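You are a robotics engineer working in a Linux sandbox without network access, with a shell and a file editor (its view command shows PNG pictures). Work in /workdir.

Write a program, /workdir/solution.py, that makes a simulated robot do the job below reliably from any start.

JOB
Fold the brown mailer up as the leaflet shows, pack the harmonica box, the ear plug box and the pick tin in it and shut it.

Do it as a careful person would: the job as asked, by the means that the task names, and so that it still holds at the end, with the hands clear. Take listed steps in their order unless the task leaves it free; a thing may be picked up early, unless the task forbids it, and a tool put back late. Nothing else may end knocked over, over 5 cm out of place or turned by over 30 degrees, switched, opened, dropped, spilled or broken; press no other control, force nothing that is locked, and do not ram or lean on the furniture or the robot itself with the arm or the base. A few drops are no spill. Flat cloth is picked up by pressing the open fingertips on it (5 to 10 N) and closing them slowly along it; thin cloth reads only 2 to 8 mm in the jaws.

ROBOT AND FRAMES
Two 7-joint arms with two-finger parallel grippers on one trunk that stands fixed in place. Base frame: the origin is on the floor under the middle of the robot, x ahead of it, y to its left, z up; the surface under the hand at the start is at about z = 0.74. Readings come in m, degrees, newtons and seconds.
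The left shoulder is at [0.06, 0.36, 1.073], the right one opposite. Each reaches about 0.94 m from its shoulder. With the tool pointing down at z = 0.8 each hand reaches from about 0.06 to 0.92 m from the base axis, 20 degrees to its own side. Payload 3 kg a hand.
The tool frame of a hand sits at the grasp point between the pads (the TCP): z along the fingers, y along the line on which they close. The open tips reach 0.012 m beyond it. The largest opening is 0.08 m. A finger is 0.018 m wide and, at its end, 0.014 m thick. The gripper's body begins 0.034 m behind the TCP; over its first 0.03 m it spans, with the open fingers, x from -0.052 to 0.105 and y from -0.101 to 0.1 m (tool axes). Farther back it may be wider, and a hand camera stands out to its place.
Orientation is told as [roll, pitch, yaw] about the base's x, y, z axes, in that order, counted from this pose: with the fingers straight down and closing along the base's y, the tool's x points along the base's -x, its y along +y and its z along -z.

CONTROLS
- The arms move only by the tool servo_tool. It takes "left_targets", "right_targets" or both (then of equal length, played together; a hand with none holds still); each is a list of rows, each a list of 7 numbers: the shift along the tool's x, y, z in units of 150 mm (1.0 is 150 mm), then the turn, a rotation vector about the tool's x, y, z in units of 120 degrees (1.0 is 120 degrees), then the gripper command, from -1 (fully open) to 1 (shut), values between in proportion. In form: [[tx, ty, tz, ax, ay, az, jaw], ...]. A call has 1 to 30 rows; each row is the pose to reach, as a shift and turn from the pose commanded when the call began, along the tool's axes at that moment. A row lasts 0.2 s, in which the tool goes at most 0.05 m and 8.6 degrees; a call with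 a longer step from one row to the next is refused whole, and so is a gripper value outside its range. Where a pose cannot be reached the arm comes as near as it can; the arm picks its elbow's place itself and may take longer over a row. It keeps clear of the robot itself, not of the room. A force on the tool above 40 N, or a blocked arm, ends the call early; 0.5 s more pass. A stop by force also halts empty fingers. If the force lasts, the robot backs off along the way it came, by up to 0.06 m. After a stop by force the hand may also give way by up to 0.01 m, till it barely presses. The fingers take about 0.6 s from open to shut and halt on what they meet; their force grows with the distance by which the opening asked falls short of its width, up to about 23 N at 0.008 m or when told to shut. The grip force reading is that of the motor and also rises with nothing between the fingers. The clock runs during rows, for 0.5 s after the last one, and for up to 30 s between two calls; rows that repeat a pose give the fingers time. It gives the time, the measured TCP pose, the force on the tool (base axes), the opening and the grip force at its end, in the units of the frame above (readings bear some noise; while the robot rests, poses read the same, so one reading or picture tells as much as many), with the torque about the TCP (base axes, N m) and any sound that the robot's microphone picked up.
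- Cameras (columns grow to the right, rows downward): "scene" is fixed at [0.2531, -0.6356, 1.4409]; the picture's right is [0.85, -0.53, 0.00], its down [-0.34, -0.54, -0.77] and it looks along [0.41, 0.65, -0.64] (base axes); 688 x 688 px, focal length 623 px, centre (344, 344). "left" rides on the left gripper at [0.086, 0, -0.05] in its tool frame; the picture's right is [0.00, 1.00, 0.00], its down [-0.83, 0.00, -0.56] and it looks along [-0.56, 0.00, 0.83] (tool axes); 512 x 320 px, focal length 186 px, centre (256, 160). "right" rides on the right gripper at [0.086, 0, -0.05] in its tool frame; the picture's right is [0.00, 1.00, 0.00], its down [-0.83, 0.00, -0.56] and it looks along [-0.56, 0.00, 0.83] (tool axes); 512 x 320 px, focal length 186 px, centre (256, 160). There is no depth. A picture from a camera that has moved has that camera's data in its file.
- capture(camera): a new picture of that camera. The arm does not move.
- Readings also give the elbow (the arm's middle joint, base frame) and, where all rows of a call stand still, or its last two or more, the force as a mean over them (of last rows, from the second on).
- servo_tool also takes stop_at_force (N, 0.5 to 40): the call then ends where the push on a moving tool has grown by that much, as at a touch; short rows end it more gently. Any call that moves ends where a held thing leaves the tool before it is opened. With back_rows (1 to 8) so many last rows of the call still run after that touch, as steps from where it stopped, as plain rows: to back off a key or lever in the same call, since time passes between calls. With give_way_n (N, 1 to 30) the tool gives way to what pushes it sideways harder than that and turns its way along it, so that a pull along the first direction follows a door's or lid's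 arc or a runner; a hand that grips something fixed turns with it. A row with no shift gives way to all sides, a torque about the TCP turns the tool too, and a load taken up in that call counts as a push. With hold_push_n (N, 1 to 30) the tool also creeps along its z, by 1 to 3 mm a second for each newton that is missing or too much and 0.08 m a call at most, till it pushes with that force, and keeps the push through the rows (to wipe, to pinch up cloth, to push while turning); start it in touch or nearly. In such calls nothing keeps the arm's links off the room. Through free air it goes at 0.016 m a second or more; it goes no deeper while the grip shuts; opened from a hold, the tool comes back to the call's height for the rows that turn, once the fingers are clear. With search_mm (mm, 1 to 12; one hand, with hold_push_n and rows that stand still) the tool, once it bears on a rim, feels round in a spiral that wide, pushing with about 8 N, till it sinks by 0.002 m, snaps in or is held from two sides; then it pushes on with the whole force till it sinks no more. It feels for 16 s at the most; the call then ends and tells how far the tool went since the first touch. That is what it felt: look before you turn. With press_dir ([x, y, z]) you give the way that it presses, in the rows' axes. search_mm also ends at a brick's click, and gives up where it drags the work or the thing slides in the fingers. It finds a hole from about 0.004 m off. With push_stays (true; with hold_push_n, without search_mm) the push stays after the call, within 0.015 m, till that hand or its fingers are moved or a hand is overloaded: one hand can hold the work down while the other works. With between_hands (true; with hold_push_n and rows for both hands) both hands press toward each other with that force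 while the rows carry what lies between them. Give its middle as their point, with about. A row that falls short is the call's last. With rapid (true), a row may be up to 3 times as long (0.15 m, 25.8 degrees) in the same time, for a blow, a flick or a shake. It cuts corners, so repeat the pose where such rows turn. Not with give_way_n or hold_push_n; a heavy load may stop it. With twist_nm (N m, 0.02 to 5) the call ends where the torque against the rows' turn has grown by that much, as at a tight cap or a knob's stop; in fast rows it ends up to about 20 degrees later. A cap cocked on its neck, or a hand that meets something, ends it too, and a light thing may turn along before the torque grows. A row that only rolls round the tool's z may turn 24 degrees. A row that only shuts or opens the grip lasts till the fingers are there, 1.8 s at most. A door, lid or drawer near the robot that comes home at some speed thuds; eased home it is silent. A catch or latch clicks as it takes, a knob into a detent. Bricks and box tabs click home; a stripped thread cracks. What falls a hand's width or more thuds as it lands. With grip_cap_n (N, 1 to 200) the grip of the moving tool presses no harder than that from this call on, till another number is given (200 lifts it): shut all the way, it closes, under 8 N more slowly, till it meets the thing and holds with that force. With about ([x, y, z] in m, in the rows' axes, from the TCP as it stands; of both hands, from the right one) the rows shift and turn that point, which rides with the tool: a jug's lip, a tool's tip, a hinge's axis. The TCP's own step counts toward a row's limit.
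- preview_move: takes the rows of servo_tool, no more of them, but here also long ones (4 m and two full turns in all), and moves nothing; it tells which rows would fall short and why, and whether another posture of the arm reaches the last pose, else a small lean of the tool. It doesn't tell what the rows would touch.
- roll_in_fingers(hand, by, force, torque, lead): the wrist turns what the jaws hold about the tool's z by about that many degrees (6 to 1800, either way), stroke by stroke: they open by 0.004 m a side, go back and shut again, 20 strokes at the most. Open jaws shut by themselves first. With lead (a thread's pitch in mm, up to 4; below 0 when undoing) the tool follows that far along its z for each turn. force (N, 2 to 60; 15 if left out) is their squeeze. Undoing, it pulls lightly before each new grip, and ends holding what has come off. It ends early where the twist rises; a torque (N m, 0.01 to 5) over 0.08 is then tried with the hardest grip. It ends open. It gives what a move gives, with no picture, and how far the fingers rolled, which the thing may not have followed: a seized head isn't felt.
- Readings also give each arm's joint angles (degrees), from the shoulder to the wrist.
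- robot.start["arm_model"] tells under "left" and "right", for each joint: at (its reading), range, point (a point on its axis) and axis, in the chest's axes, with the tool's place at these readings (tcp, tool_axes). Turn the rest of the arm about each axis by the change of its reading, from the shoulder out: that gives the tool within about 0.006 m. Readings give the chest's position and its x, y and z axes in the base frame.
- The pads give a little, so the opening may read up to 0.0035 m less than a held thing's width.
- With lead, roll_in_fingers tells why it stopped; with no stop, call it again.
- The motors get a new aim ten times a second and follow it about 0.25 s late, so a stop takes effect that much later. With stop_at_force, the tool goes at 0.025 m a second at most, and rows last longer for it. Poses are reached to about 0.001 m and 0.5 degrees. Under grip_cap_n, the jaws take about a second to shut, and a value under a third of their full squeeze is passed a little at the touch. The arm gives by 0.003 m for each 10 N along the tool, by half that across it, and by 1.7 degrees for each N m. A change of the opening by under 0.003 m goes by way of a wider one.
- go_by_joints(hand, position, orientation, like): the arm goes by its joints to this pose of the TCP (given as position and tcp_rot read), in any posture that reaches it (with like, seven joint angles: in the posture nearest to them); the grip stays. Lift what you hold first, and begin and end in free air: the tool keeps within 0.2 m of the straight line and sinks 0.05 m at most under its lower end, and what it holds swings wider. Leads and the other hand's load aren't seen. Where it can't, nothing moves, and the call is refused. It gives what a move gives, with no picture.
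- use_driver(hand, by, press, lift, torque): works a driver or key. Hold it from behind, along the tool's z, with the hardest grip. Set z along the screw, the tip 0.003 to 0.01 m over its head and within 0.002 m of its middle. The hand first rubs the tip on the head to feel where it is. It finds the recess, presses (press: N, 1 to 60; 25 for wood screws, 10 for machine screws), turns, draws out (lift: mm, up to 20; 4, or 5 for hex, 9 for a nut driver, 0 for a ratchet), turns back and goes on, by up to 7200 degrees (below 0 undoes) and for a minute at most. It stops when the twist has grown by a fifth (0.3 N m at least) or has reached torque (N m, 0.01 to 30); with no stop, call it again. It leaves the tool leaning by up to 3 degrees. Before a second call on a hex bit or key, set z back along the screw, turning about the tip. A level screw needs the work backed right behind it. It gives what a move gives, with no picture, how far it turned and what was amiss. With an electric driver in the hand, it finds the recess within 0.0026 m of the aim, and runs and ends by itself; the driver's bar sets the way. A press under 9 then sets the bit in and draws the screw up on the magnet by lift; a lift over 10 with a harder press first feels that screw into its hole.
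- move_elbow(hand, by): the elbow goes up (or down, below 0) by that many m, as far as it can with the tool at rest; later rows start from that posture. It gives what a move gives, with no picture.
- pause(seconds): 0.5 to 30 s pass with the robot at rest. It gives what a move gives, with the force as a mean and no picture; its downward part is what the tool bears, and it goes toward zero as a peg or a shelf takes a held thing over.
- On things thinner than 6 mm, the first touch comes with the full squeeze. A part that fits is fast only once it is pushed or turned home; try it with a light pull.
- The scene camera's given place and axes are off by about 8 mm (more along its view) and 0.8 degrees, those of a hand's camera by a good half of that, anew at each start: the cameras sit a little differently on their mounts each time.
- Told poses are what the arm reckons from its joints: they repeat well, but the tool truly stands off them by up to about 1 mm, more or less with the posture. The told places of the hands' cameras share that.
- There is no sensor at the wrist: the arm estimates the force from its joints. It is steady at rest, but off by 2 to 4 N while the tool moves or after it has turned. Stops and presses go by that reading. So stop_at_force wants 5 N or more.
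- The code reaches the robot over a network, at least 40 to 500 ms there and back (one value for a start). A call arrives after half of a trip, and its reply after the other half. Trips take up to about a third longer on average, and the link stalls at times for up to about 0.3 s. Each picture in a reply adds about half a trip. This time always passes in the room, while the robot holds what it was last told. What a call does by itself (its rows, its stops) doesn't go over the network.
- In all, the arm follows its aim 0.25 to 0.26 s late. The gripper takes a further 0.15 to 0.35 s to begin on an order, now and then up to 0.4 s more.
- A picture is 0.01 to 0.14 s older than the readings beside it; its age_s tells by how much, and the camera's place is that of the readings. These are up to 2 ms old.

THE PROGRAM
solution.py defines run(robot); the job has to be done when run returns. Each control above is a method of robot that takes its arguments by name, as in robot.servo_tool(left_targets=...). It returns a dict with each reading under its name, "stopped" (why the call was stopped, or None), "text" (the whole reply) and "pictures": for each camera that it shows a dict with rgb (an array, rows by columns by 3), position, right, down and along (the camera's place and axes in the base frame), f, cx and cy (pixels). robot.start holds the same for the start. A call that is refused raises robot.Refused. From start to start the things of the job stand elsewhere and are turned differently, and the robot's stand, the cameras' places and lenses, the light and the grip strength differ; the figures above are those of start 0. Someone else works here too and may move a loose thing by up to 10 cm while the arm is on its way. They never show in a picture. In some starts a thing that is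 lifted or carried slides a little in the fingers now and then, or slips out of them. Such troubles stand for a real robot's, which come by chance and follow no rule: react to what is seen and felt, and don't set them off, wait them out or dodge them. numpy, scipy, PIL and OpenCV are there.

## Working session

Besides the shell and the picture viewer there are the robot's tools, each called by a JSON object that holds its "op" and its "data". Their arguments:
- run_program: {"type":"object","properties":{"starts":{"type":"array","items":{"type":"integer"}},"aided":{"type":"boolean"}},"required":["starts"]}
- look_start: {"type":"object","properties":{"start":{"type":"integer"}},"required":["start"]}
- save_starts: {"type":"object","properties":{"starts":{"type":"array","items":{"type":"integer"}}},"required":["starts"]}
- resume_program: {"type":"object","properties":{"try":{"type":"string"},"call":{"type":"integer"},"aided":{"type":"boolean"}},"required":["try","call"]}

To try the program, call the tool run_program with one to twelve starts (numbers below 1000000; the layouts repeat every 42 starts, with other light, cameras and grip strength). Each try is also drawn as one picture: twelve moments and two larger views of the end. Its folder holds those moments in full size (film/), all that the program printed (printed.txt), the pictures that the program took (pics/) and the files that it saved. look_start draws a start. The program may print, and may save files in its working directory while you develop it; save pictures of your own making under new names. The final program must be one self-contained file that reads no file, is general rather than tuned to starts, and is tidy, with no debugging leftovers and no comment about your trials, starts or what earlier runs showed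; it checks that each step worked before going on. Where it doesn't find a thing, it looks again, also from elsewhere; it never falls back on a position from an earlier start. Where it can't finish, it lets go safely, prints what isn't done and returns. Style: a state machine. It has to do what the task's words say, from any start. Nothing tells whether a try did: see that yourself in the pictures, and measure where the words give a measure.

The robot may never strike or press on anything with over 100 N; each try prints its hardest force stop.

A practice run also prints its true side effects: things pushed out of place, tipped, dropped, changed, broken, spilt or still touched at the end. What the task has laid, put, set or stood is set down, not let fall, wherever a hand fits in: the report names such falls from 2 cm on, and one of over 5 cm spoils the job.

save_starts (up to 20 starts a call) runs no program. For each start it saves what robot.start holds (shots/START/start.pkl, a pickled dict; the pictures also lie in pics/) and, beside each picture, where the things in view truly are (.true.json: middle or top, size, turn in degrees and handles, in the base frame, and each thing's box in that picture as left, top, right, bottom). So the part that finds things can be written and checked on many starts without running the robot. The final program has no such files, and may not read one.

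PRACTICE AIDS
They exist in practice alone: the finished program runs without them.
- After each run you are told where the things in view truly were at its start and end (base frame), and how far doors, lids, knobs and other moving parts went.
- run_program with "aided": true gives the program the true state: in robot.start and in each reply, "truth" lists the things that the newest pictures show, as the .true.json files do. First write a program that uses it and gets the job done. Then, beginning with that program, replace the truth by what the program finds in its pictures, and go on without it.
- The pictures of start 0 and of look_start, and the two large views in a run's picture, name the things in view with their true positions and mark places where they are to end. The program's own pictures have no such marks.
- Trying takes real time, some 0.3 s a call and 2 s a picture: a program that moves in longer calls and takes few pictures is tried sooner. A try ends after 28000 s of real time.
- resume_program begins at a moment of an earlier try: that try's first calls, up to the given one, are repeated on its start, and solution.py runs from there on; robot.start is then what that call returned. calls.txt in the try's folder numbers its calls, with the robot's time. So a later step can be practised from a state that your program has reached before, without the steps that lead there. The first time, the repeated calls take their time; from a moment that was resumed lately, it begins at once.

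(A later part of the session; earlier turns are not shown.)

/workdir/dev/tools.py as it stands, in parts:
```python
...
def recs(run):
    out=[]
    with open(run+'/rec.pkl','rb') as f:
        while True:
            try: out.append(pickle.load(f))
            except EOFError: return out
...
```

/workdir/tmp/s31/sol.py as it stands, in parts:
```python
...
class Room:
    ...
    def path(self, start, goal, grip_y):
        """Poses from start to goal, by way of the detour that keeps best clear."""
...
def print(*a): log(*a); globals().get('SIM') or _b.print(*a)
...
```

```bash
cd /workdir && cat src/i_pack.py dev/dbg.py dev/tools.py dev/build.sh dev/sumlog.py
```

```text
class Packing(Folding):
    """The steps that fill and shut the box."""

    def __init__(self, robot):
        super().__init__(robot)
        self.grasp = None           # where the thing in the right hand was taken

    def turn_box(self):
        """Turn the box's front to the right hand and its lid to the left one."""
        self.hold_front(WING_HOLDS[LEFT])
        x = max(480, self.eyes.table_corner[0] + 110)
        farthest = RIGHT_SHOULDER[1] + np.sqrt(RIGHT_REACH ** 2 - (x + 28 - RIGHT_SHOULDER[0]) ** 2)
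        y = min(max([200] + [pose[1] + 170 for pose in self.eyes.things.values()]), farthest)
        if not self.slide(np.linspace(self.grip.frame.pose, (x, y, 85), 25), ['left']):
            return False
        self.release_front()
        self.rest_right_arm(ELBOW_UP)
        return True

    def obstacles(self, name):
        others = {other: pose for other, pose in self.eyes.things.items() if other != name}
        return np.vstack([leaflet_points(self.eyes.table_corner), thing_points(others),
                          BLANK.edges(self.eyes.state)[0]])

    def pick_up(self, name):
        """Take the thing, looking at it on the way down.  Gives the grasp, or None."""
        pose, width = self.eyes.find(name), THINGS[name].size[1]
        grasp, square = choose_grasp(name, pose, self.obstacles(name))

        def above(height, **pace):
            return grasp._replace(place=grasp.place + (0, 0, height), **pace)

        self.go('right', above(130))
        for height, pace in ((70, 30), (20, 15)):
            view, = self.eyes.look(right=above(height, step=pace))
            seen = find_thing(view, self.eyes.state, name)
            if seen is None or np.linalg.norm(seen[:2] - pose[:2]) > 12:
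                self.go('right', above(130), free=True)
                return None
        grasp = grasp._replace(place=np.r_[seen[:2], grasp.place[2]])
        self.go('right', above(14, step=6), above(0, step=4), Way(gap=0, rows=2))
        held = self.arms.width('right')
        if held < width - 6 or square and held > width + 3:
            self.go('right', Way(gap=grasp.gap, rows=2), above(130, step=25), free=True)
            return None
        self.grasp = grasp
        self.go('right', above(10, gap=0, step=5))
        return grasp, square

    def set_down_in_the_open(self, name, grasp):
        """Move a thing that could not be taken squarely to where it can."""
        skew = wrap(self.eyes.things[name][2] - lean_and_yaw('right', grasp.axes)[2], 45, 180)
        spots = [Way(np.r_[self.eyes.table_corner[0] + x, self.eyes.state['y'] - y, grasp.place[2]],
                     rz(wrap(-skew, 45, 180)) @ DOWN, 80)
                 for x in (90, 150, 210) for y in (150, 190, 230)]
        obstacles = self.obstacles(name)
        place, axes = max(spots, key=lambda spot: np.linalg.norm((obstacles - spot.place)[:, :2],
                                                                 axis=1).min())[:2]
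        self.go('right', Way(grasp.place + (0, 0, 32), step=15), Way(place + (0, 0, 32), axes, step=25),
                Way(place + (0, 0, 8), step=12), Way(place, step=3), Way(gap=80, rows=2),
                Way(place + (0, 0, 130)), free=True)
        self.eyes.things[name] = np.r_[place[:2], 0]

    def lay_in_box(self, name):
        """Carry the held thing over the box, see how it sits in the fingers, and set it down."""
        x, y, yaw, base = BERTHS[name]
        _, width, height = THINGS[name].size
        axes = rz(yaw) @ DOWN
        self.go('right', Way(np.r_[self.arms.aim['right'].place[:2], TABLE + 125]),
                self.eyes.frame.way((x, y, 115), axes, step=30), free=True)
        if abs(self.arms.width('right') - width) > 6:
            return
        self.eyes.locate(spare=['left'])
        frame, (tcp, tool) = self.eyes.frame, self.arms.pose('right')
        seen = find_thing(self.eyes.views[1], self.eyes.state, name, tcp[2] - TABLE - 2 - height)
        if seen is not None:
            x, y = (x, y) - np.clip((seen[:2] - tcp[:2]) @ tool[:2, 0], -15, 15) * axes[:2, 0]
        lowest = max(base + height - 9, 42 if yaw else 32)      # the hand's body clears the walls
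        self.go('right', frame.way((x, y, 95), axes, step=15), frame.way((x, y, lowest), axes, step=8))
        self.go('right', Way(gap=width + 7, rows=3), frame.way((x, y, 60), axes, step=10),
                frame.way((x, y, 110), axes))

    def lies_in_box(self, name):
        frame = self.eyes.frame
        view, = self.eyes.look(right=frame.way((15, -15, 150), rz(BERTHS[name][2]) @ DOWN, 80))
        pose = find_thing(view, self.eyes.state, name, BERTHS[name][3])
        return pose is not None and (abs((pose[:2] - frame.pose[:2]) @ frame.turn[:2, :2]) < (40, 70)).all()

    def pack(self, name):
        taken = self.pick_up(name)
        if not taken:
            return False
        grasp, square = taken
        if not square:
            self.set_down_in_the_open(name, grasp)
            return False
        self.lay_in_box(name)
        return self.lies_in_box(name)

    def on_lid(self, lid, lean=65, radius=76, off=0, **pace):
        """The left fingertips on the outside of the lid."""
        x, z = LID_CREASE + radius * unit(90 + lid) + (1.5 + off) * unit(lid)
        return self.eyes.frame.touch((x, 15, z), (cosd(lid), 0, sind(lid)), ry(lean) @ DOWN, 60,
                                     **pace)

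    def from_front(self, x, z, slope=0, y=-15, **pace):
        """The right fingertips, nearly level, on a face that looks to the front."""
        return self.eyes.frame.touch((x, y, z), (-cosd(slope), 0, sind(slope)),
                                     ry(-80) @ rz(180) @ DOWN, 60, **pace)

    def on_flap(self, lid, slope, radius, **pace):
        x, z = (LID_CREASE + 94.5 * unit(90 + lid) + radius * unit(270 - slope)
                + 1.5 * unit(180 - slope))
        return self.from_front(x, z, slope, **pace)

    def bring_lid_over(self):
        """The left hand brings the lid over till its wings are in; the right one steadies the box."""
        frame, front, on_lid = self.eyes.frame, self.from_front, self.on_lid
        self.rest_right_arm(ELBOW_IN)
        self.arms.move({'left': [frame.way((200, 0, 220), ry(20) @ DOWN), on_lid(-97, 75, 160)],
                        'right': [frame.way((-150, 0, 170), ry(-20) @ rz(-130) @ DOWN),
                                  front(-100, 110)]}, free=True)
        self.eyes.locate(spare=HANDS)
        self.arms.move({'left': [on_lid(-97, 75, 86, step=15)], 'right': [front(-41, 92)]}, free=True)
        self.go('right', front(-41, 84, step=4), front(-41, 77.5, step=1.5),
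                front(-37, 77.5, step=1.5))
        self.go('left', *[on_lid(a, np.interp(a, (-40, 30), (75, 65)),
                                 np.interp(a, (-70, -30), (86, 76)), step=12)
                          for a in span(-97, TUCKING_LID, 7.6)])
        self.arms.wait(3)
        self.go('right', front(-38, 85, step=3), front(-100, 86, step=20), front(-110, 150), free=True)
        return self.eyes.measure('lid', TUCKING_LID, 0) > TUCKING_LID - 12

    def tuck_flap(self):
        """Bend the flap down, and lower the lid till the flap is behind the front wall."""
        self.go('right', self.on_flap(TUCKING_LID, 88, 50, step=20),
                *[self.on_flap(TUCKING_LID, a, np.interp(a, (9, 75), (34, 50)), step=8)
                  for a in span(75, 9, 12)])
        lids = span(TUCKING_LID, 61, 3)
        self.arms.move({'left': [self.on_lid(a) for a in lids],
                        'right': [self.on_flap(a, 9, np.interp(a, (42, 61), (34, 24))) for a in lids]})
        self.go('right', self.from_front(-70, 100, step=10), self.from_front(-130, 110), free=True)
        self.eyes.state.update(lid=58, front=83)
        return self.eyes.measure('flap', 103, 60) > 92

    def press_lid_shut(self):
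        """Press the lid down, and meanwhile push back the front wall that the flap has spread."""
        front, on_lid = partial(self.from_front, y=-35), self.on_lid
        self.go('left', *[on_lid(a, np.interp(a, (61, 75), (65, 38)), step=6)
                          for a in span(np.clip(self.eyes.state['lid'] - 8, 61, 80), 86, 4)],
                on_lid(90, 38, off=-6, step=1.5))
        self.go('right', front(-75, 62, step=20), front(-62, 62, step=5), front(-48, 62, step=1.5))
        self.arms.wait(6)
        self.go('left', on_lid(90, 38, off=10, step=3), on_lid(90, 20, 0, 100), free=True)
        self.go('right', front(-62, 62, step=3), front(-130, 110, step=25), free=True)
        self.eyes.state.update(lid=88, flap=91, back=90)
        return self.eyes.measure('front', 88, 70, HANDS) > 82 and self.eyes.measure('lid', 88, 50) > 82


# ---------------------------------------------------------------- the state machine

def states_of(job):
    """The states in their order: what each does, and how often it may be entered."""
    states = {'survey': (job.survey, 5),
              'make room at the front edge': (job.make_room, 4),
              'pry up the front wall': (job.pry_front, 6),
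              'fold the front wall': (job.fold_front, 4),
              'turn the blank to the robot': (job.turn_to_robot, 3),
              'slide the blank into place': (job.slide_to_work_place, 4),
              'crease the back wall': (job.crease_back, 3),
              'raise the back wall': (job.raise_back, 3),
              'set the back wall': (job.set_back, 3)}
    for side in (RIGHT, LEFT):
        states[f'fold the {hand_on(side)} front ear'] = (partial(job.fold_front_ear, side), 3)
        states[f'fold the {hand_on(side)} back ear'] = (partial(job.fold_back_ear, side), 3)
    states['straighten the back wall'] = (job.straighten_back, 3)
    for side in (LEFT, RIGHT):
        states[f'roll in the {hand_on(side)} wall'] = (partial(job.roll_side_wall, side), 2)
    for side in (RIGHT, LEFT):
        states[f'fold the {hand_on(side)} wing'] = (partial(job.fold_wing, side), 3)
    states['open the lid'] = (job.open_lid, 2)
    states['turn the box'] = (job.turn_box, 3)
    for name in BERTHS:
        states[f'pack the {name}'] = (partial(job.pack, name), 7)
    states['bring the lid over'] = (job.bring_lid_over, 1)
    states['tuck the flap in'] = (job.tuck_flap, 1)
    states['press the lid shut'] = (job.press_lid_shut, 3)
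    return states


def run(robot):
    """A state that worked leads to the next, one that did not to itself or to the one it names."""
    job = Packing(robot)
    states = states_of(job)
    order = list(states) + ['done']
    state, visits = order[0], Counter()
    try:
        while state != 'done':
            step, limit = states[state]
            visits[state] += 1
            if visits[state] > limit:
                raise Trouble(f'it did not work in {limit} tries')
            outcome = step()
            state = outcome if isinstance(outcome, str) else order[order.index(state) + bool(outcome)]
        print('The mailer is folded, packed and shut.')
    except Trouble as trouble:
        print(f'Stopped at "{state}": {trouble}.')
        print('Not done:', ', '.join(order[order.index(state):-1]))
        with suppress(Trouble):
            job.let_go()


# ======== development wrapper: logs only, the program itself never sees the truth
import pickle as _pk, builtins as _b, time as _time, sys as _sys, base64 as _b64
SHORT={'front':'FW','back':'BW','lid':'LID','flap':'TF'}; _LONG={'front':'front wall','back':'back wall','lid':'lid','flap':'tuck flap'}
for _h in HANDS:
    for _k,_s,_l in (('front ear','FE','front ear'),('back ear','BE','back ear'),('wing','W','lid wing'),('outer','O','outer wall'),('top','T','wall top'),('inner','I','inner wall')):
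        SHORT[_h+' '+_k]=_h[0].upper()+_s; _LONG[_h+' '+_k]=_h+' '+_l
RESUME=None; ENTER=lambda i,blob,first:None; SHOT=lambda t:None; UNTIL=99
_lf=_sys.stdout if globals().get('SIM') else open('log.txt','w')
def log(*a): _b.print(*a,file=_lf,flush=True)
def print(*a): log(*a); globals().get('SIM') or _b.print(*a)
class _D: n=0; T={}; seen={}; k=0; i=0; pose=''; cpu=0; ST={}; rec=None if globals().get('SIM') else open('rec.pkl','wb')
def _f(v,d=0): return ' '.join(f'{x:.{d}f}' for x in v)
def _true():
    m=_D.T.get('brown mailer')
    if not m: return None
    s={k:_D.T['brown mailer '+l]['now'] for k,l in _LONG.items() if 'brown mailer '+l in _D.T}
    return dict(s,x=m['centre'][0]*1000,y=m['centre'][1]*1000,yaw=wrap(m['yaw']+90,60),tilt=m['tilt'])
_call=Arms.call
def _dcall(self,control,**k):
    r=_call(self,control,**k); _D.n+=1; _D.T.update({t['name']:t for t in r.get('truth') or []})
    if _D.rec: _pk.dump((control,k,{a:b for a,b in r.items() if a!='pictures'}),_D.rec); _D.rec.flush()
    if control=='capture': return r
    _D.k+=1; R=self.reading; o=f"  {_D.i}.{_D.k} #{_D.n} t={R['t']:.0f}"
    for h in HANDS:
        F=R[h+'_wrist_force']; o+=f" {h[0].upper() if h+'_targets' in k else h[0]}{self.width(h):.0f}"+(f"[{_f(F)}]" if np.linalg.norm(F)>7 else '')
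    t=_true()
    if t:
        ch={n:t[n] for n in SHORT if n in t and abs(t[n]-_D.seen.get(n,0))>2.5}; _D.seen.update(ch); o+=' '+' '.join(f'{SHORT[n]}={v:.0f}' for n,v in ch.items())
        p=_f([t[k] for k in POSE]); o+=' | '+p if p!=_D.pose else ''; _D.pose=p
    ex=[l[:150] for l in r['text'].split('\n') if l.startswith(('stopped','heard')) or 'out of reach' in l]
    con=[c for c in r.get('contacts','').replace(' box','').replace(' plug','').replace(' tin','').split() if not re.fullmatch(r'([A-Z]+|base)~([A-Z]+|base):\d+',c)]
    log(o,*['NOTE '+e.replace('out of reach, approached as far as the arm can','OOR').split('; the comm')[0].split('(the read')[0] for e in ex],*con); SHOT(f'{_D.i}.{_D.k}')
    return r
Arms.call=_dcall
RESCUE=True
_vis=None if globals().get('SIM') else open('vis.pkl','wb')
def _case(kind,**k):
    if _vis:
        k['views']=[(v.n,v.hand,v.hands) for v in k['views']]; _pk.dump(dict(k,kind=kind,i=_D.i,n=_D.n,true=_true(),T=dict(_D.T)),_vis); _vis.flush()
_view=Arms.view
def _dview(self,hand): v=_view(self,hand); v.n=_D.n; return v
Arms.view=_dview
_loc=Eyes.locate
def _dloc(self,expected=None,spare=()):
    t0=_time.process_time(); p0=self.frame.pose; s0=dict(self.state)
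    try: f=_loc(self,expected,spare)
    except Trouble:
        if not (RESCUE and _true()): _case('loc',before=s0,expected=expected,views=self.views,after=None); raise
        f=None
    t=_true(); _case('loc',before=s0,expected=expected,views=self.views,after=f and dict(self.state)); e=t and [self.state[k]-t[k] for k in POSE[:3]]
    log(f"  loc #{_D.n} "+(f"q={f.quality:.2f}/{sum(map(len,f.support.values()))}" if f else 'LOST')+f" v{len(self.views)} {_time.process_time()-t0:.1f}s moved {_f(self.frame.pose-p0)}",*([f"err {_f(e,1)}"] if t else []))
    if RESCUE and t and (not f or (np.abs(e)>(5,5,2.5)).any()): log('  RESCUE pose'); self.state.update({k:t[k] for k in POSE[:3]}); f=Fit(0,1,dict(self.state),{},{})
    return f
Eyes.locate=_dloc
_meas=Eyes.measure
def _dmeas(self,panel,expected,least,*a,**k):
    v=_meas(self,panel,expected,least,*a,**k); t=_true() or {}; s=edge_support(self.views,self.state)[panel]
    log(f"  meas {SHORT[panel]}={v:.0f} ({s.sum():.0f}/{len(s)}) true {t.get(panel,np.nan):.0f}"); _case('meas',panel=panel,expected=expected,least=least,views=self.views,after=dict(self.state))
    if RESCUE and abs(t.get(panel,v)-v)>12: log('  RESCUE angle'); v=self.state[panel]=t[panel]
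    return v
Eyes.measure=_dmeas
_ft=find_thing
def find_thing(view,state,name,*a):
    p=_ft(view,state,name,*a); t=_D.T.get(name)
    if name in _D.name:
        log('  thing',name,'None' if p is None else _f(p),*(['true',_f(np.array(t['centre'])*1000),_f([t['yaw'],t.get('tilt',0)])] if t else [])); _case('thing',name=name,args=a,views=[view],after=dict(state),pose=p)
    return p
def _dump(job):
    e=job.eyes; g=job.grip
    return _pk.dumps(dict(i=_D.i,n=_D.n,aim={h:tuple(w) for h,w in job.arms.aim.items()},eyes={k:v for k,v in e.__dict__.items() if k not in('arms','views')},grip=g and (g.hold,g.frame.pose,g.angle),presser=job.presser))
_so=states_of
def states_of(job):
    S=_so(job); first=0; seen=set()
    if RESUME:
        d=_pk.loads(RESUME); first=d['i']; job.arms.aim={h:Way(*w) for h,w in d['aim'].items()}; job.eyes.__dict__.update(d['eyes']); job.presser=d['presser']
        g=d['grip']; job.grip=g and FrontGrip(g[0],Frame(*g[1]),g[2])
    def wrapped(i,name,step):
        def f():
            if i<first and not seen: return True
            if i not in seen: _D.k=0
            _D.i,_D.name=i,name; ENTER(i,_dump(job),i not in seen); _D.ST.setdefault(i,_dump(job)); seen.add(i)
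            if _D.rec: _pk.dump(_D.ST,open('state.pkl','wb'))
            if i>UNTIL: return 'done'
            log('--',i,name,f'#{_D.n}'); r=step()
            if i==0: t=_true(); log('  survey',_f(job.eyes.frame.pose,1),t and 'true '+_f([t[k] for k in POSE[:3]],1),'corner',job.eyes.table_corner,{k[0]:_f(v) for k,v in job.eyes.things.items()})
            if isinstance(r,str) or not r: log('  AGAIN',name,r)
            return r
        return f
    return {name:(wrapped(i,name,step),n) for i,(name,(step,n)) in enumerate(S.items())}
_run=run
def run(robot):
    if _D.rec: _pk.dump(('start',{},{a:b for a,b in robot.start.items() if a!='pictures'}),_D.rec)
    _run(robot); t=_true()
    if t: log('END',' '.join(f'{SHORT[n]}={t[n]:.0f}' for n in SHORT if n in t))
import pickle,json,glob,numpy as np,cv2
from PIL import Image
def proj(pic,P):
    d=np.asarray(P,float)-pic['position']; z=d@pic['along']
    return np.stack([pic['cx']+pic['f']*(d@pic['right'])/z,pic['cy']+pic['f']*(d@pic['down'])/z],-1),z
def ortho(pic,c,a,xr,yr,res,z=0.743):
    xs=np.arange(xr[1],xr[0],-res); ys=np.arange(yr[1],yr[0],-res)
    X,Y=np.meshgrid(xs,ys,indexing='ij')
    P=np.stack([c[0]+np.cos(a)*X-np.sin(a)*Y,c[1]+np.sin(a)*X+np.cos(a)*Y,0*X+z],-1)
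    uv,d=proj(pic,P); uv[d<0]=-9
    return cv2.remap(pic['rgb'],(uv[...,0]-.5).astype('f4'),(uv[...,1]-.5).astype('f4'),cv2.INTER_CUBIC)
def truth(s):
    T={}
    for f in glob.glob(f'/workdir/shots/{s}/pics/*.true.json'):
        for t in json.load(open(f))['things']: T[t['name']]=t
    return T
def start(s): return pickle.load(open(f'/workdir/shots/{s}/start.pkl','rb'))
def loadpic(path):
    p={k:(np.array(v) if isinstance(v,list) else v) for k,v in json.load(open(path[:-4]+'.json')).items()}
    p['rgb']=np.array(Image.open(path).convert('RGB')); return p
def sheet(ims,cols,path='/workdir/v/a.png',labels=None):
    h=max(i.shape[0] for i in ims); w=max(i.shape[1] for i in ims)
    rows=-(-len(ims)//cols); out=np.zeros((rows*h,cols*w,3),'u1')
    for k,i in enumerate(ims):
        i=np.ascontiguousarray(i).copy()
        if labels: cv2.putText(i,str(labels[k]),(3,14),0,0.5,(0,0,0),3); cv2.putText(i,str(labels[k]),(3,14),0,0.5,(255,255,0),1)
        out[k//cols*h:k//cols*h+i.shape[0],k%cols*w:k%cols*w+i.shape[1]]=i
    Image.fromarray(out).save(path)
def recs(run):
    out=[]
    with open(run+'/rec.pkl','rb') as f:
        while True:
            try: out.append(pickle.load(f))
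            except EOFError: return out
def lastrun(k=-1): return sorted(glob.glob('/workdir/runs/*'),key=lambda s:int(s.split('/')[-1].split('_')[0]))[k]
cd /workdir; cat src/*.py > solution.py; [ "$1" = dbg ] && cat dev/dbg.py >> solution.py; [ -n "$2" ] && echo "$2" >> solution.py; python3 -m py_compile solution.py && wc -l solution.py; rm -rf __pycache__
import sys,re
for n in sys.argv[1:]:
    out={}; notes=[]
    for l in open(n+'/log.txt' if '/' in n else f'/workdir/tmp/{n}.log'):
        m=re.match(r'  (\d+\.\d+) ',l)
        if m:
            for k,f in re.findall(r'(\S+):(-?\d+)',l):
                f=int(f)
                if k.startswith('NEAR'):
                    if f<-14: continue
                elif re.search(r'[lr]\.(tip|root)',k) and not re.search('leaflet|shirts|wall',k): continue
                elif f<3 and not re.search('leaflet|shirts|ear|pick|harm',k): continue
                if f>out.get(k,(-99,))[0]: out[k]=(f,m[1])
            if 'NOTE stopped' in l: notes.append('STOP@'+m[1])
        elif re.search('AGAIN|Stopped|Error|RESCUE',l): notes.append(l.strip()[:90])
        elif l.startswith('END'): notes.append(' '.join(l.split()[1:5]))
        elif 'err' in l:
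            e=[abs(float(x)) for x in l.split('err')[1].split()]
            if max(e)>2.5: notes.append(l.strip())
    print(n,*[f'{k}:{f}@{w}' for k,(f,w) in out.items()],'|',*notes)
```

```bash
cd /workdir && ls runs | tail -12; for s in 45 68 47 51; do echo "== $s"; grep -n -A400 -- '-- 14 ' runs/056_start$s/log.txt | sed -n '/-- 16/q;p' | cut -d- -f2- | cut -c1-170 | grep -E ' 1[45]\.(1[0-9]|2[0-9]|3[0-9]) |loc|meas|Stopped|END' ; done | head -190
```

```text
051_start29
052_start29
053_start29
054_start10
054_start29
055_start10
056_start45
056_start47
056_start48
056_start51
056_start68
056_start73
== 45
  loc #128 q=0.45/611 v2 0.3s moved -2 -0 0 err -0.0 1.3 0.6
  meas LO=89 (37/73) true 83
  14.10 #129 t=332 L34 r3[4 -1 10] LFE=90 LO=90 LT=97 LI=29
  14.11 #130 t=336 L21 r3[2 -1 12] LI=65
  14.12 #131 t=340 L23 r3 LT=78 LI=101 | 489 338 -1 1 NOTE stopped in row 12 (left hand): the held thing left the tool
  14.13 #132 t=344 L9[0 3 -7] R3[2 -3 13]  | 488 339 0 2
  14.14 #133 t=346 L13 r3[3 0 12]  | 489 338 -1 1
  14.15 #134 t=347 L13 r3[2 0 12] LT=81 LI=98 | 489 337 -1 1 NOTE heard: click
  14.16 #135 t=348 L9 r3[3 -1 11]  | 489 336 -1 0
  14.17 #136 t=350 L9[-5 3 18] r3[4 -0 11] 
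  14.18 #137 t=352 L30 r3[3 -1 12] LT=90 LI=90
  loc #141 q=0.57/492 v2 0.3s moved -0 0 0 err -0.2 1.5 0.9
  meas FW=87 (44/79) true 87
  15.10 #149 t=378 l3 R0  | 489 343 0 15
  15.11 #150 t=380 L3[-3 -2 14] r0 RO=16 RT=11 RI=10 | 489 337 0 0
  15.12 #151 t=384 l3[-2 -2 13] R34 RFE=89 RBE=89 RO=85 RT=7 RI=6 | 489 338 0 0
  15.13 #152 t=386 L3[-4 0 12] r34 FW=90
  loc #154 q=0.44/499 v2 0.3s moved 6 -1 0 err 6.0 -1.2 0.1
  meas RO=83 (23/68) true 85
  15.14 #155 t=392 l3[-2 0 11] R34 RO=90 RT=98 RI=13 | 490 338 0 0
  15.15 #156 t=396 l3 R23 RT=86 RI=74 | 490 340 1 0 NOTE stopped in row 16 (right hand): the held thing left the tool
  15.16 #157 t=399 L3[-1 4 15] R21 RT=93 RI=70 | 491 340 0 0
  15.17 #158 t=405 l3[-1 3 17] R9[-1 -2 -8] RT=74 RI=106 | 491 339 0 1
  15.18 #159 t=407 l3[0 1 14] R14 RI=100 | 491 339 0 0
  15.19 #160 t=408 l3[1 1 13] R14  | 491 338 0 0
  15.20 #161 t=409 l3[1 2 12] R9[-0 -7 13] RT=69 RI=111 | 491 339 0 0
  15.21 #162 t=411 l3[1 3 13] R9[-3 -10 22] 
  15.22 #163 t=412 l3[2 3 12] R9[-5 -12 28] 
  15.23 #164 t=413 l3[1 3 12] R9[-7 -14 33] 
  15.24 #165 t=414 l3[2 3 12] R9[-7 -14 34] 
  15.25 #166 t=417 l3[-1 2 13] R30 
Stopped at "roll in the right wall": the tab of the right wall has not clicked home.
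  15.26 #167 t=421 L51 r30 
  15.27 #168 t=424 L60 r30 
  15.28 #169 t=428 l60 R40 
END FW=90 BW=85 LID=1 TF=0 LFE=89 LBE=89 LW=-1 LO=90 LT=89 LI=90 RFE=90 RBE=89 RW=-1 RO=90 RT=70 RI=109
== 68
  loc #127 q=0.41/604 v2 1.0s moved -1 -1 0 err -0.9 0.4 -0.1
  meas LO=84 (40/71) true 82
  14.10 #128 t=335 L34 r3[-4 -4 12] LO=89 LT=98 LI=24 | 475 221 -1 0
  14.11 #129 t=338 L33 r3 LT=92 LI=59 | 475 220 -1 0 NOTE stopped in row 16 (left hand): the held thing left the tool
  14.12 #130 t=341 L21 R3[-0 -3 9] LT=98 LI=64
  14.13 #131 t=346 L9[-0 -4 -8] r3[-2 -1 12] LT=70 LI=110 | 475 223 -1 2
  14.14 #132 t=348 L13 r3[-1 1 12]  | 475 223 -1 1
  14.15 #133 t=350 L13 r3[-2 0 11]  | 475 222 -1 0
  14.16 #134 t=351 L9 r3[-1 0 10]  | 475 221 -1 0
  14.17 #135 t=352 L9[-5 0 17] r3[-0 0 11] 
  14.18 #136 t=354 L9[-5 -2 25] r3[0 1 10] 
  14.19 #137 t=355 L9[-7 -2 30] r3[0 1 10] 
  14.20 #138 t=356 L9[-8 -1 32] r3[0 1 10] 
  14.21 #139 t=359 L30 r3[-1 -0 10] LT=84 LI=96 NOTE heard: click
  loc #143 q=0.47/512 v2 0.3s moved 1 0 0 err -0.4 -0.5 -0.0
  meas FW=87 (49/92) true 86
  15.10 #151 t=385 l3 R0 RO=-2 | 476 227 -1 16
  15.11 #152 t=387 L3[-4 2 17] r0 RO=16 RT=10 RI=9 | 476 222 -1 0
  15.12 #153 t=392 l3[-3 0 18] R34 RFE=88 RO=84 RI=6
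  15.13 #154 t=393 L3[-4 3 17] r34 FW=90
  loc #156 q=0.53/428 v2 0.2s moved 1 2 0 err -0.4 0.4 0.2
  meas RO=84 (46/68) true 84
  15.14 #157 t=399 l3[-4 1 15] R34 RBE=90 RO=90 RT=99 RI=17
  15.15 #158 t=404 l3[-5 3 15] R20 RT=97 RI=66 | 477 223 0 0
  15.16 #159 t=407 l3 R11 RT=69 RI=106 | 477 222 -1 0 NOTE stopped in row 11 (right hand): the held thing left the tool
  15.17 #160 t=411 L3[-5 6 14] R9 RI=111 | 476 221 -1 0
  15.18 #161 t=413 l3[-6 8 23] R10 RT=74 RI=107 | 477 222 -1 0
  15.19 #162 t=416 l3[-3 4 13] R14 RT=69 | 478 222 -1 0
  15.20 #163 t=417 l3[-0 5 13] R9[-1 -4 7] RI=110 | 479 223 -1 0
  15.21 #164 t=419 l3[-1 5 12] R9[-4 -7 18] 
  15.22 #165 t=420 l3[-0 5 12] R9[-5 -8 24]  | 479 223 0 0
  15.23 #166 t=421 l3[0 5 12] R9[-6 -9 28] 
  15.24 #167 t=422 l3[0 5 11] R9[-8 -10 32] 
  15.25 #168 t=426 l3[-1 4 12] R30  | 478 222 -1 0
Stopped at "roll in the right wall": the tab of the right wall has not clicked home.
  15.26 #169 t=429 L50 r30 
  15.27 #170 t=432 L60 r30 
  15.28 #171 t=436 l60 R40 
END FW=89 BW=86 LID=1 TF=1 LFE=89 LBE=89 LW=-1 LO=90 LT=83 LI=96 RFE=90 RBE=90 RW=-1 RO=90 RT=70 RI=109
== 47
  loc #171 q=0.40/612 v2 0.9s moved -2 -0 0 err 0.3 0.3 0.2
  meas LO=85 (38/71) true 84
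  14.10 #172 t=414 L34 r3[-1 -2 11] LFE=90 LO=90 LT=99 LI=21
  14.11 #173 t=418 L34 r3 LT=92 LI=61 NOTE stopped in row 16 (left hand): the held thing left the tool
  14.12 #174 t=420 L17 R3[1 -1 14] LT=80 LI=87
  14.13 #175 t=423 L23 r3 LT=74 LI=92 | 473 357 0 1 NOTE stopped in row 8 (left hand): the held thing left the tool
  14.14 #176 t=424 L20 R3 LT=70 LI=108 | 474 356 0 1 NOTE stopped in row 4 (left hand): the held thing left the tool
  14.15 #177 t=428 L9 R3[1 -1 14] LI=111 | 473 358 0 2
  14.16 #178 t=431 L14 r3[4 1 14] LT=73 LI=99 | 473 357 0 0
  14.17 #179 t=432 L13 r3  | 473 356 0 0 NOTE stopped in row 2 (left hand): the held thing left the tool
  14.18 #180 t=434 L9 R3[2 1 11] LI=110
  14.19 #181 t=435 L9[-3 -3 8] r3[2 1 11] LT=70
  14.20 #182 t=436 L9[-6 -3 24] r3[3 2 11] 
  14.21 #183 t=437 L9[-9 -3 35] r3[3 3 10] 
  14.22 #184 t=438 L9 r3  | 474 356 0 0 NOTE stopped in row 2 (left hand): the force on the tool passed its limit at 40 N 
  14.23 #185 t=441 L9 R3  NOTE stopped in row 11 (left hand): the force on the tool passed its limit at 42 N 
  14.24 #186 t=444 L9[-0 0 7] R3[3 4 6] LT=72 | 475 357 0 0 NOTE stopped in row 11 (left hand): the force on the tool passed its limit at 43 N 
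Stopped at "roll in the left wall": a hand is blocked.
  14.25 #187 t=447 l9 R50 FW=87
  14.26 #188 t=453 L19 r50 FW=79
  14.27 #189 t=456 l19 R60 LI=105
END FW=79 BW=86 LID=1 TF=1 LFE=90 LBE=89 LW=-1 LO=90 LT=74 LI=105 RFE=75 RBE=81 RW=-1 RO=0 RT=1 RI=0
== 51
  loc #128 q=0.36/643 v2 1.0s moved -3 0 0 err 1.4 1.0 -0.0
  meas LO=89 (31/70) true 85
  14.10 #129 t=336 L34 r3[-3 -5 8] LO=90 LT=100 LI=21
  14.11 #130 t=340 L21 r3[-4 -6 8] LI=63
  14.12 #131 t=346 L9 r3[-3 -6 8] LT=68 LI=112 | 538 249 0 2
  14.13 #132 t=347 L14 r3[-2 -3 7] LT=72 LI=101 | 538 247 0 1
  14.14 #133 t=349 L14 r3  | 538 247 0 0
  14.15 #134 t=351 L9[-3 3 11] r3[-2 -3 7] LT=75 LI=105 | 538 246 0 0
  14.16 #135 t=352 L9[-5 3 22] r3 
  14.17 #136 t=353 L9[-8 3 27] r3 LT=81 LI=99 NOTE heard: click
  14.18 #137 t=356 L30 r3 LT=90 LI=90
  loc #141 q=0.47/493 v2 0.2s moved 1 -2 0 err 2.1 -0.8 0.1
  meas FW=87 (19/40) true 87
  15.10 #149 t=382 l3 R0 RO=-2 | 539 252 0 15
  15.11 #150 t=385 L3[-3 3 17] r0 RO=14 RT=11 RI=10 | 540 247 0 0
  15.12 #151 t=389 l3[-2 3 14] R34 RO=83 RI=6 | 540 248 1 0
  15.13 #152 t=390 L3[-4 3 16] r34 FW=90 | 540 248 0 0
  loc #154 q=0.43/504 v2 0.3s moved 4 -0 -0 err 3.2 -3.2 -0.1
  meas RO=84 (40/74) true 84
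  15.14 #155 t=397 l3[-2 2 16] R35[-1 2 7] RBE=90 RO=90 RT=100 RI=20
  15.15 #156 t=402 l3 R21 RI=65 | 540 247 0 0 NOTE stopped in row 16 (right hand): the held thing left the tool
  15.16 #157 t=403 L3[-2 2 16] R21 
  15.17 #158 t=409 l3[-2 1 18] R9[-3 6 -7] RT=70 RI=110 | 540 246 0 1
  15.18 #159 t=410 l3[-2 -1 18] R13 RI=102 | 540 246 0 0
  15.19 #160 t=412 l3[-2 -1 18] R14 RT=73 RI=100
  15.20 #161 t=414 l3[-3 -2 16] R9[-0 1 12] RI=108
  15.21 #162 t=415 l3[-2 -2 17] R9[-3 -1 20] 
  15.22 #163 t=416 l3[-3 -1 16] R9[-5 -3 26]  | 541 246 0 0
  15.23 #164 t=417 l3[-2 -1 15] R9[-6 -4 29] RT=81 RI=99 NOTE heard: click
  15.24 #165 t=421 l3[-2 -2 17] R30 RT=86 RI=93
```

```bash
cd /workdir && cat > dev/lock.py <<'E'
import sys; sys.path.insert(0,'/workdir/dev')
from tools import *
def show(run,a,b,side):
    R=recs(run); T={}
    for n,(c,k,r) in enumerate(R):
        new={t['name']:t for t in r.get('truth') or []}; T.update(new)
        if a<=n<=b and c!='capture':
            g=lambda s:T['brown mailer '+side+' '+s]['now']
            O,Tt,I=g('outer wall'),g('wall top'),g('inner wall')
            u=lambda a:np.array([np.cos(np.radians(a)),np.sin(np.radians(a))])
            tab=np.array([88.2,1.5])+73.1*u(O)+6.8*u(O+Tt)+73.9*u(O+Tt+I)
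            m=T['brown mailer']; p=np.array(r[side+'_position'])*1000-np.array(m['centre'])*1000
            print(n,f"O{O} T{Tt} I{I} tab {tab.round(1)} FE{g('front ear')} BE{g('back ear')} w{r[side+'_grip_width']*1000:.1f} g{r[side+'_grasp_force']:.0f} F{np.round(r[side+'_wrist_force'])} y{p[1]:.1f} ztip{r[side+'_position'][2]*1000-752:.1f}",'CLICK' if 'click' in r['text'] else '', '' if 'brown mailer '+side+' inner wall' in new else 'stale')
if __name__=='__main__':
    show(sys.argv[1],int(sys.argv[2]),int(sys.argv[3]),sys.argv[4])
E
python3 dev/lock.py runs/056_start45 130 137 left; python3 dev/lock.py runs/056_start45 157 166 right; python3 dev/lock.py runs/056_start68 130 139 left; python3 dev/lock.py runs/056_start68 158 168 right;  python3 dev/lock.py runs/056_start51 130 137 left; python3 dev/lock.py runs/056_start51 157 165 right; python3 dev/lock.py runs/056_start47 174 184 left
```

```text
130 O89.7 T97.2 I64.7 tab [58.5  3.7] FE89.4 BE89.4 w21.4 g4 F[-1. -1.  3.] y80.0 ztip38.4  
131 O89.7 T78.1 I101.2 tab [80.6  2.1] FE89.4 BE89.4 w23.0 g0 F[-1.  2. -1.] y84.6 ztip44.6  
132 O89.7 T79.0 I101.3 tab [81.9  2. ] FE89.4 BE89.4 w9.3 g36 F[ 0.  3. -7.] y83.7 ztip47.5  
133 O89.9 T79.7 I99.6 tab [80.6  1.9] FE89.5 BE89.5 w13.4 g0 F[ 0.  4. -1.] y82.9 ztip44.7  
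134 O89.9 T81.0 I98.4 tab [80.7  1.8] FE89.5 BE89.5 w13.4 g1 F[0. 4. 1.] y83.8 ztip35.9 CLICK 
135 O89.7 T82.0 I98.4 tab [82.   1.7] FE89.4 BE89.4 w9.0 g36 F[1. 2. 3.] y85.9 ztip33.3  
136 O89.8 T82.0 I98.3 tab [81.9  1.7] FE89.4 BE89.4 w9.0 g36 F[-5.  3. 18.] y85.9 ztip33.3  
137 O89.6 T90.0 I89.5 tab [80.7  0.8] FE89.4 BE89.4 w30.1 g0 F[ 0.  0. -1.] y75.8 ztip110.2  
157 O89.7 T93.3 I70.0 tab [60.2  3.6] FE89.4 BE88.7 w20.8 g4 F[ 1. -1. -2.] y-81.8 ztip37.1  
158 O89.9 T74.0 I106.1 tab [81.8  2.6] FE89.5 BE88.7 w9.0 g36 F[-1. -2. -8.] y-86.1 ztip47.5  
159 O90.3 T72.0 I100.4 tab [71.9  3.4] FE89.8 BE88.7 w13.8 g2 F[ 2. -2.  0.] y-84.7 ztip44.3  
160 O90.3 T72.0 I100.5 tab [72.1  3.3] FE90.0 BE88.7 w14.4 g4 F[ 0. -2.  5.] y-83.3 ztip37.7  
161 O90.3 T69.4 I110.6 tab [81.8  3.1] FE89.9 BE88.7 w9.0 g36 F[-0. -7. 13.] y-86.7 ztip37.0  
162 O90.3 T69.4 I110.6 tab [81.8  3.1] FE90.0 BE88.7 w9.0 g36 F[ -3. -10.  22.] y-86.6 ztip37.0  
163 O90.3 T69.4 I110.6 tab [81.8  3.1] FE90.0 BE88.7 w9.0 g36 F[ -5. -12.  28.] y-86.5 ztip37.0  
164 O90.3 T69.6 I110.4 tab [81.8  3. ] FE90.0 BE88.7 w9.0 g36 F[ -7. -14.  33.] y-86.4 ztip36.9  
165 O90.3 T69.9 I110.1 tab [81.8  3. ] FE90.0 BE88.7 w9.0 g36 F[ -7. -14.  34.] y-86.4 ztip36.9  
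166 O89.9 T69.5 I109.3 tab [80.3  3.1] FE89.5 BE88.7 w30.1 g0 F[ 2.  1. -1.] y-75.1 ztip109.7  
130 O89.3 T97.9 I64.5 tab [59.1  3.6] FE89.4 BE89.3 w20.6 g4 F[ 0. -3.  2.] y80.2 ztip38.9  
131 O89.9 T70.2 I109.8 tab [81.8  3. ] FE89.5 BE89.5 w9.1 g36 F[-0. -4. -8.] y83.4 ztip48.2  
132 O89.9 T69.7 I108.7 tab [79.8  3.1] FE89.5 BE89.5 w12.9 g0 F[ 1.  0. -1.] y82.2 ztip43.7  
133 O89.9 T69.7 I108.8 tab [79.9  3.1] FE89.5 BE89.5 w12.9 g1 F[ 1. -2. -1.] y83.1 ztip34.5  
134 O90.0 T69.8 I110.2 tab [81.8  3. ] FE89.5 BE89.5 w8.8 g37 F[ 0. -3.  5.] y85.2 ztip32.8  
135 O90.0 T69.9 I110.2 tab [81.9  3. ] FE89.5 BE89.5 w8.8 g37 F[-5.  0. 17.] y85.2 ztip32.8  
136 O90.0 T70.1 I110.0 tab [81.9  3. ] FE89.5 BE89.5 w8.8 g37 F[-5. -2. 25.] y85.2 ztip32.7  
137 O90.0 T70.9 I109.2 tab [81.9  2.9] FE89.5 BE89.5 w9.1 g37 F[-7. -2. 30.] y85.2 ztip32.6  
138 O90.0 T72.3 I107.9 tab [82.   2.8] FE89.5 BE89.5 w9.1 g37 F[-8. -1. 32.] y85.1 ztip32.5  
139 O89.6 T83.6 I95.8 tab [80.7  1.5] FE89.4 BE89.4 w30.1 g0 F[ 1. -0. -1.] y74.5 ztip110.1 CLICK 
158 O89.4 T96.6 I66.0 tab [59.4  3.6] FE89.4 BE89.3 w20.3 g5 F[-0.  0.  4.] y-80.3 ztip39.1  
159 O90.3 T69.2 I106.4 tab [76.2  3.3] FE90.0 BE90.0 w11.2 g10 F[ 0. -0. -2.] y-83.6 ztip46.1  
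160 O90.1 T69.0 I111.0 tab [81.8  3.1] FE89.6 BE89.6 w8.8 g37 F[ 1. -2. -5.] y-84.2 ztip47.3  
161 O90.2 T73.5 I106.7 tab [81.9  2.6] FE89.7 BE89.7 w9.5 g37 F[-1. -5.  2.] y-84.5 ztip44.6  
162 O90.3 T69.0 I108.1 tab [78.1  3.2] FE89.8 BE89.8 w13.6 g2 F[-0. -3.  0.] y-82.3 ztip34.0  
163 O90.3 T69.9 I110.1 tab [81.8  3. ] FE89.8 BE89.9 w9.1 g37 F[-1. -4.  7.] y-85.0 ztip33.9  
164 O90.3 T69.9 I110.1 tab [81.8  3. ] FE89.9 BE89.9 w9.1 g37 F[-4. -7. 18.] y-85.0 ztip33.9  
165 O90.3 T70.0 I110.1 tab [81.9  3. ] FE89.9 BE89.9 w9.1 g37 F[-5. -8. 24.] y-85.0 ztip33.9  
166 O90.3 T70.1 I109.9 tab [81.8  3. ] FE89.9 BE89.9 w9.1 g37 F[-6. -9. 28.] y-84.9 ztip33.9  
167 O90.3 T70.5 I109.5 tab [81.8  2.9] FE90.0 BE89.9 w9.1 g37 F[ -8. -10.  32.] y-84.9 ztip33.8  
168 O89.9 T69.5 I109.2 tab [80.2  3.1] FE89.5 BE89.9 w30.1 g0 F[-1.  1. -2.] y-73.1 ztip109.6  
130 O90.0 T98.5 I62.7 tab [57.7  3.6] FE89.7 BE89.5 w21.2 g5 F[1. 1. 5.] y80.0 ztip39.8  
131 O90.0 T68.2 I111.7 tab [81.8  3.2] FE89.5 BE89.5 w9.1 g26 F[ 1.  1. -5.] y84.3 ztip48.8  
132 O89.8 T72.3 I100.9 tab [73.   3.3] FE89.5 BE89.5 w13.6 g1 F[2. 2. 0.] y83.7 ztip44.3  
133 O90.0 T72.5 I100.2 tab [72.3  3.3] FE89.8 BE89.5 w14.5 g4 F[-2.  2.  3.] y83.2 ztip37.4  
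134 O90.3 T75.4 I104.8 tab [81.9  2.4] FE89.8 BE89.8 w9.2 g26 F[-3.  3. 11.] y86.2 ztip36.2  
135 O90.2 T76.0 I104.2 tab [81.9  2.3] FE89.8 BE89.8 w9.2 g26 F[-5.  3. 22.] y86.2 ztip36.2  
136 O90.2 T81.0 I99.4 tab [82.   1.7] FE89.7 BE89.7 w9.3 g27 F[-8.  3. 27.] y86.3 ztip35.7 CLICK 
137 O89.6 T89.6 I89.9 tab [80.8  0.8] FE89.4 BE89.4 w30.3 g0 F[ 0. -0. -1.] y75.5 ztip109.6  
157 O89.3 T97.8 I64.6 tab [59.1  3.6] FE89.4 BE89.3 w20.8 g2 F[0. 4. 3.] y-80.3 ztip39.1  
158 O90.0 T69.6 I110.5 tab [82.   3.1] FE89.5 BE89.5 w9.1 g26 F[-3.  6. -7.] y-84.7 ztip46.5  
159 O89.6 T71.7 I102.5 tab [74.3  3.3] FE89.4 BE89.4 w13.1 g0 F[-0.  0. -1.] y-84.2 ztip44.1  
160 O89.5 T73.3 I99.7 tab [72.7  3.3] FE89.4 BE89.4 w14.3 g3 F[0. 0. 6.] y-83.6 ztip37.7  
161 O89.9 T71.8 I108.3 tab [81.9  2.8] FE89.5 BE89.5 w9.1 g26 F[-0.  1. 12.] y-85.6 ztip36.4  
162 O90.0 T72.0 I108.2 tab [82.   2.8] FE89.5 BE89.5 w9.1 g25 F[-3. -1. 20.] y-85.5 ztip36.3  
163 O90.1 T73.0 I107.1 tab [81.8  2.7] FE89.6 BE89.6 w9.2 g26 F[-5. -3. 26.] y-85.4 ztip36.2  
164 O90.2 T81.2 I99.1 tab [81.9  1.7] FE89.7 BE89.7 w9.3 g26 F[-6. -4. 29.] y-85.0 ztip35.2 CLICK 
165 O89.6 T86.4 I93.0 tab [80.6  1.2] FE89.4 BE89.7 w30.3 g0 F[-1. -0. -0.] y-75.5 ztip110.3  
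174 O90.3 T80.4 I87.1 tab [65.5  3.5] FE90.0 BE90.0 w16.8 g27 F[-2.  4.  0.] y80.7 ztip38.6  
175 O88.9 T73.5 I92.5 tab [63.9  5.3] FE89.4 BE89.3 w23.2 g0 F[ 0. -0. -0.] y82.5 ztip41.8  
176 O89.8 T69.7 I107.5 tab [78.2  3.2] FE89.4 BE89.4 w20.4 g0 F[-0.  0. -0.] y84.7 ztip42.7  
177 O90.0 T69.0 I111.0 tab [81.9  3.1] FE89.5 BE89.5 w9.0 g42 F[-0. -0. -6.] y83.8 ztip48.4  
178 O90.3 T72.7 I99.3 tab [71.4  3.4] FE89.9 BE90.0 w13.6 g12 F[-1.  1.  2.] y82.4 ztip44.5  
179 O89.5 T72.0 I101.8 tab [73.8  3.4] FE89.4 BE89.4 w13.2 g1 F[-1. -1. -1.] y83.7 ztip43.4  
180 O90.1 T70.3 I109.7 tab [81.8  3. ] FE89.6 BE89.6 w9.0 g42 F[0. 1. 2.] y85.2 ztip36.7  
181 O90.0 T69.6 I110.5 tab [82.   3.1] FE89.5 BE89.5 w8.9 g42 F[-3. -3.  8.] y85.0 ztip34.0  
182 O90.0 T69.8 I110.3 tab [81.9  3. ] FE89.5 BE89.5 w8.9 g42 F[-6. -3. 24.] y85.0 ztip33.9  
183 O90.0 T70.1 I110.0 tab [81.9  3. ] FE89.5 BE89.5 w8.9 g41 F[-9. -3. 35.] y85.1 ztip33.9  
184 O90.0 T70.6 I109.5 tab [81.9  3. ] FE89.5 BE89.5 w9.0 g42 F[-1.  0.  3.] y85.5 ztip33.8  
```

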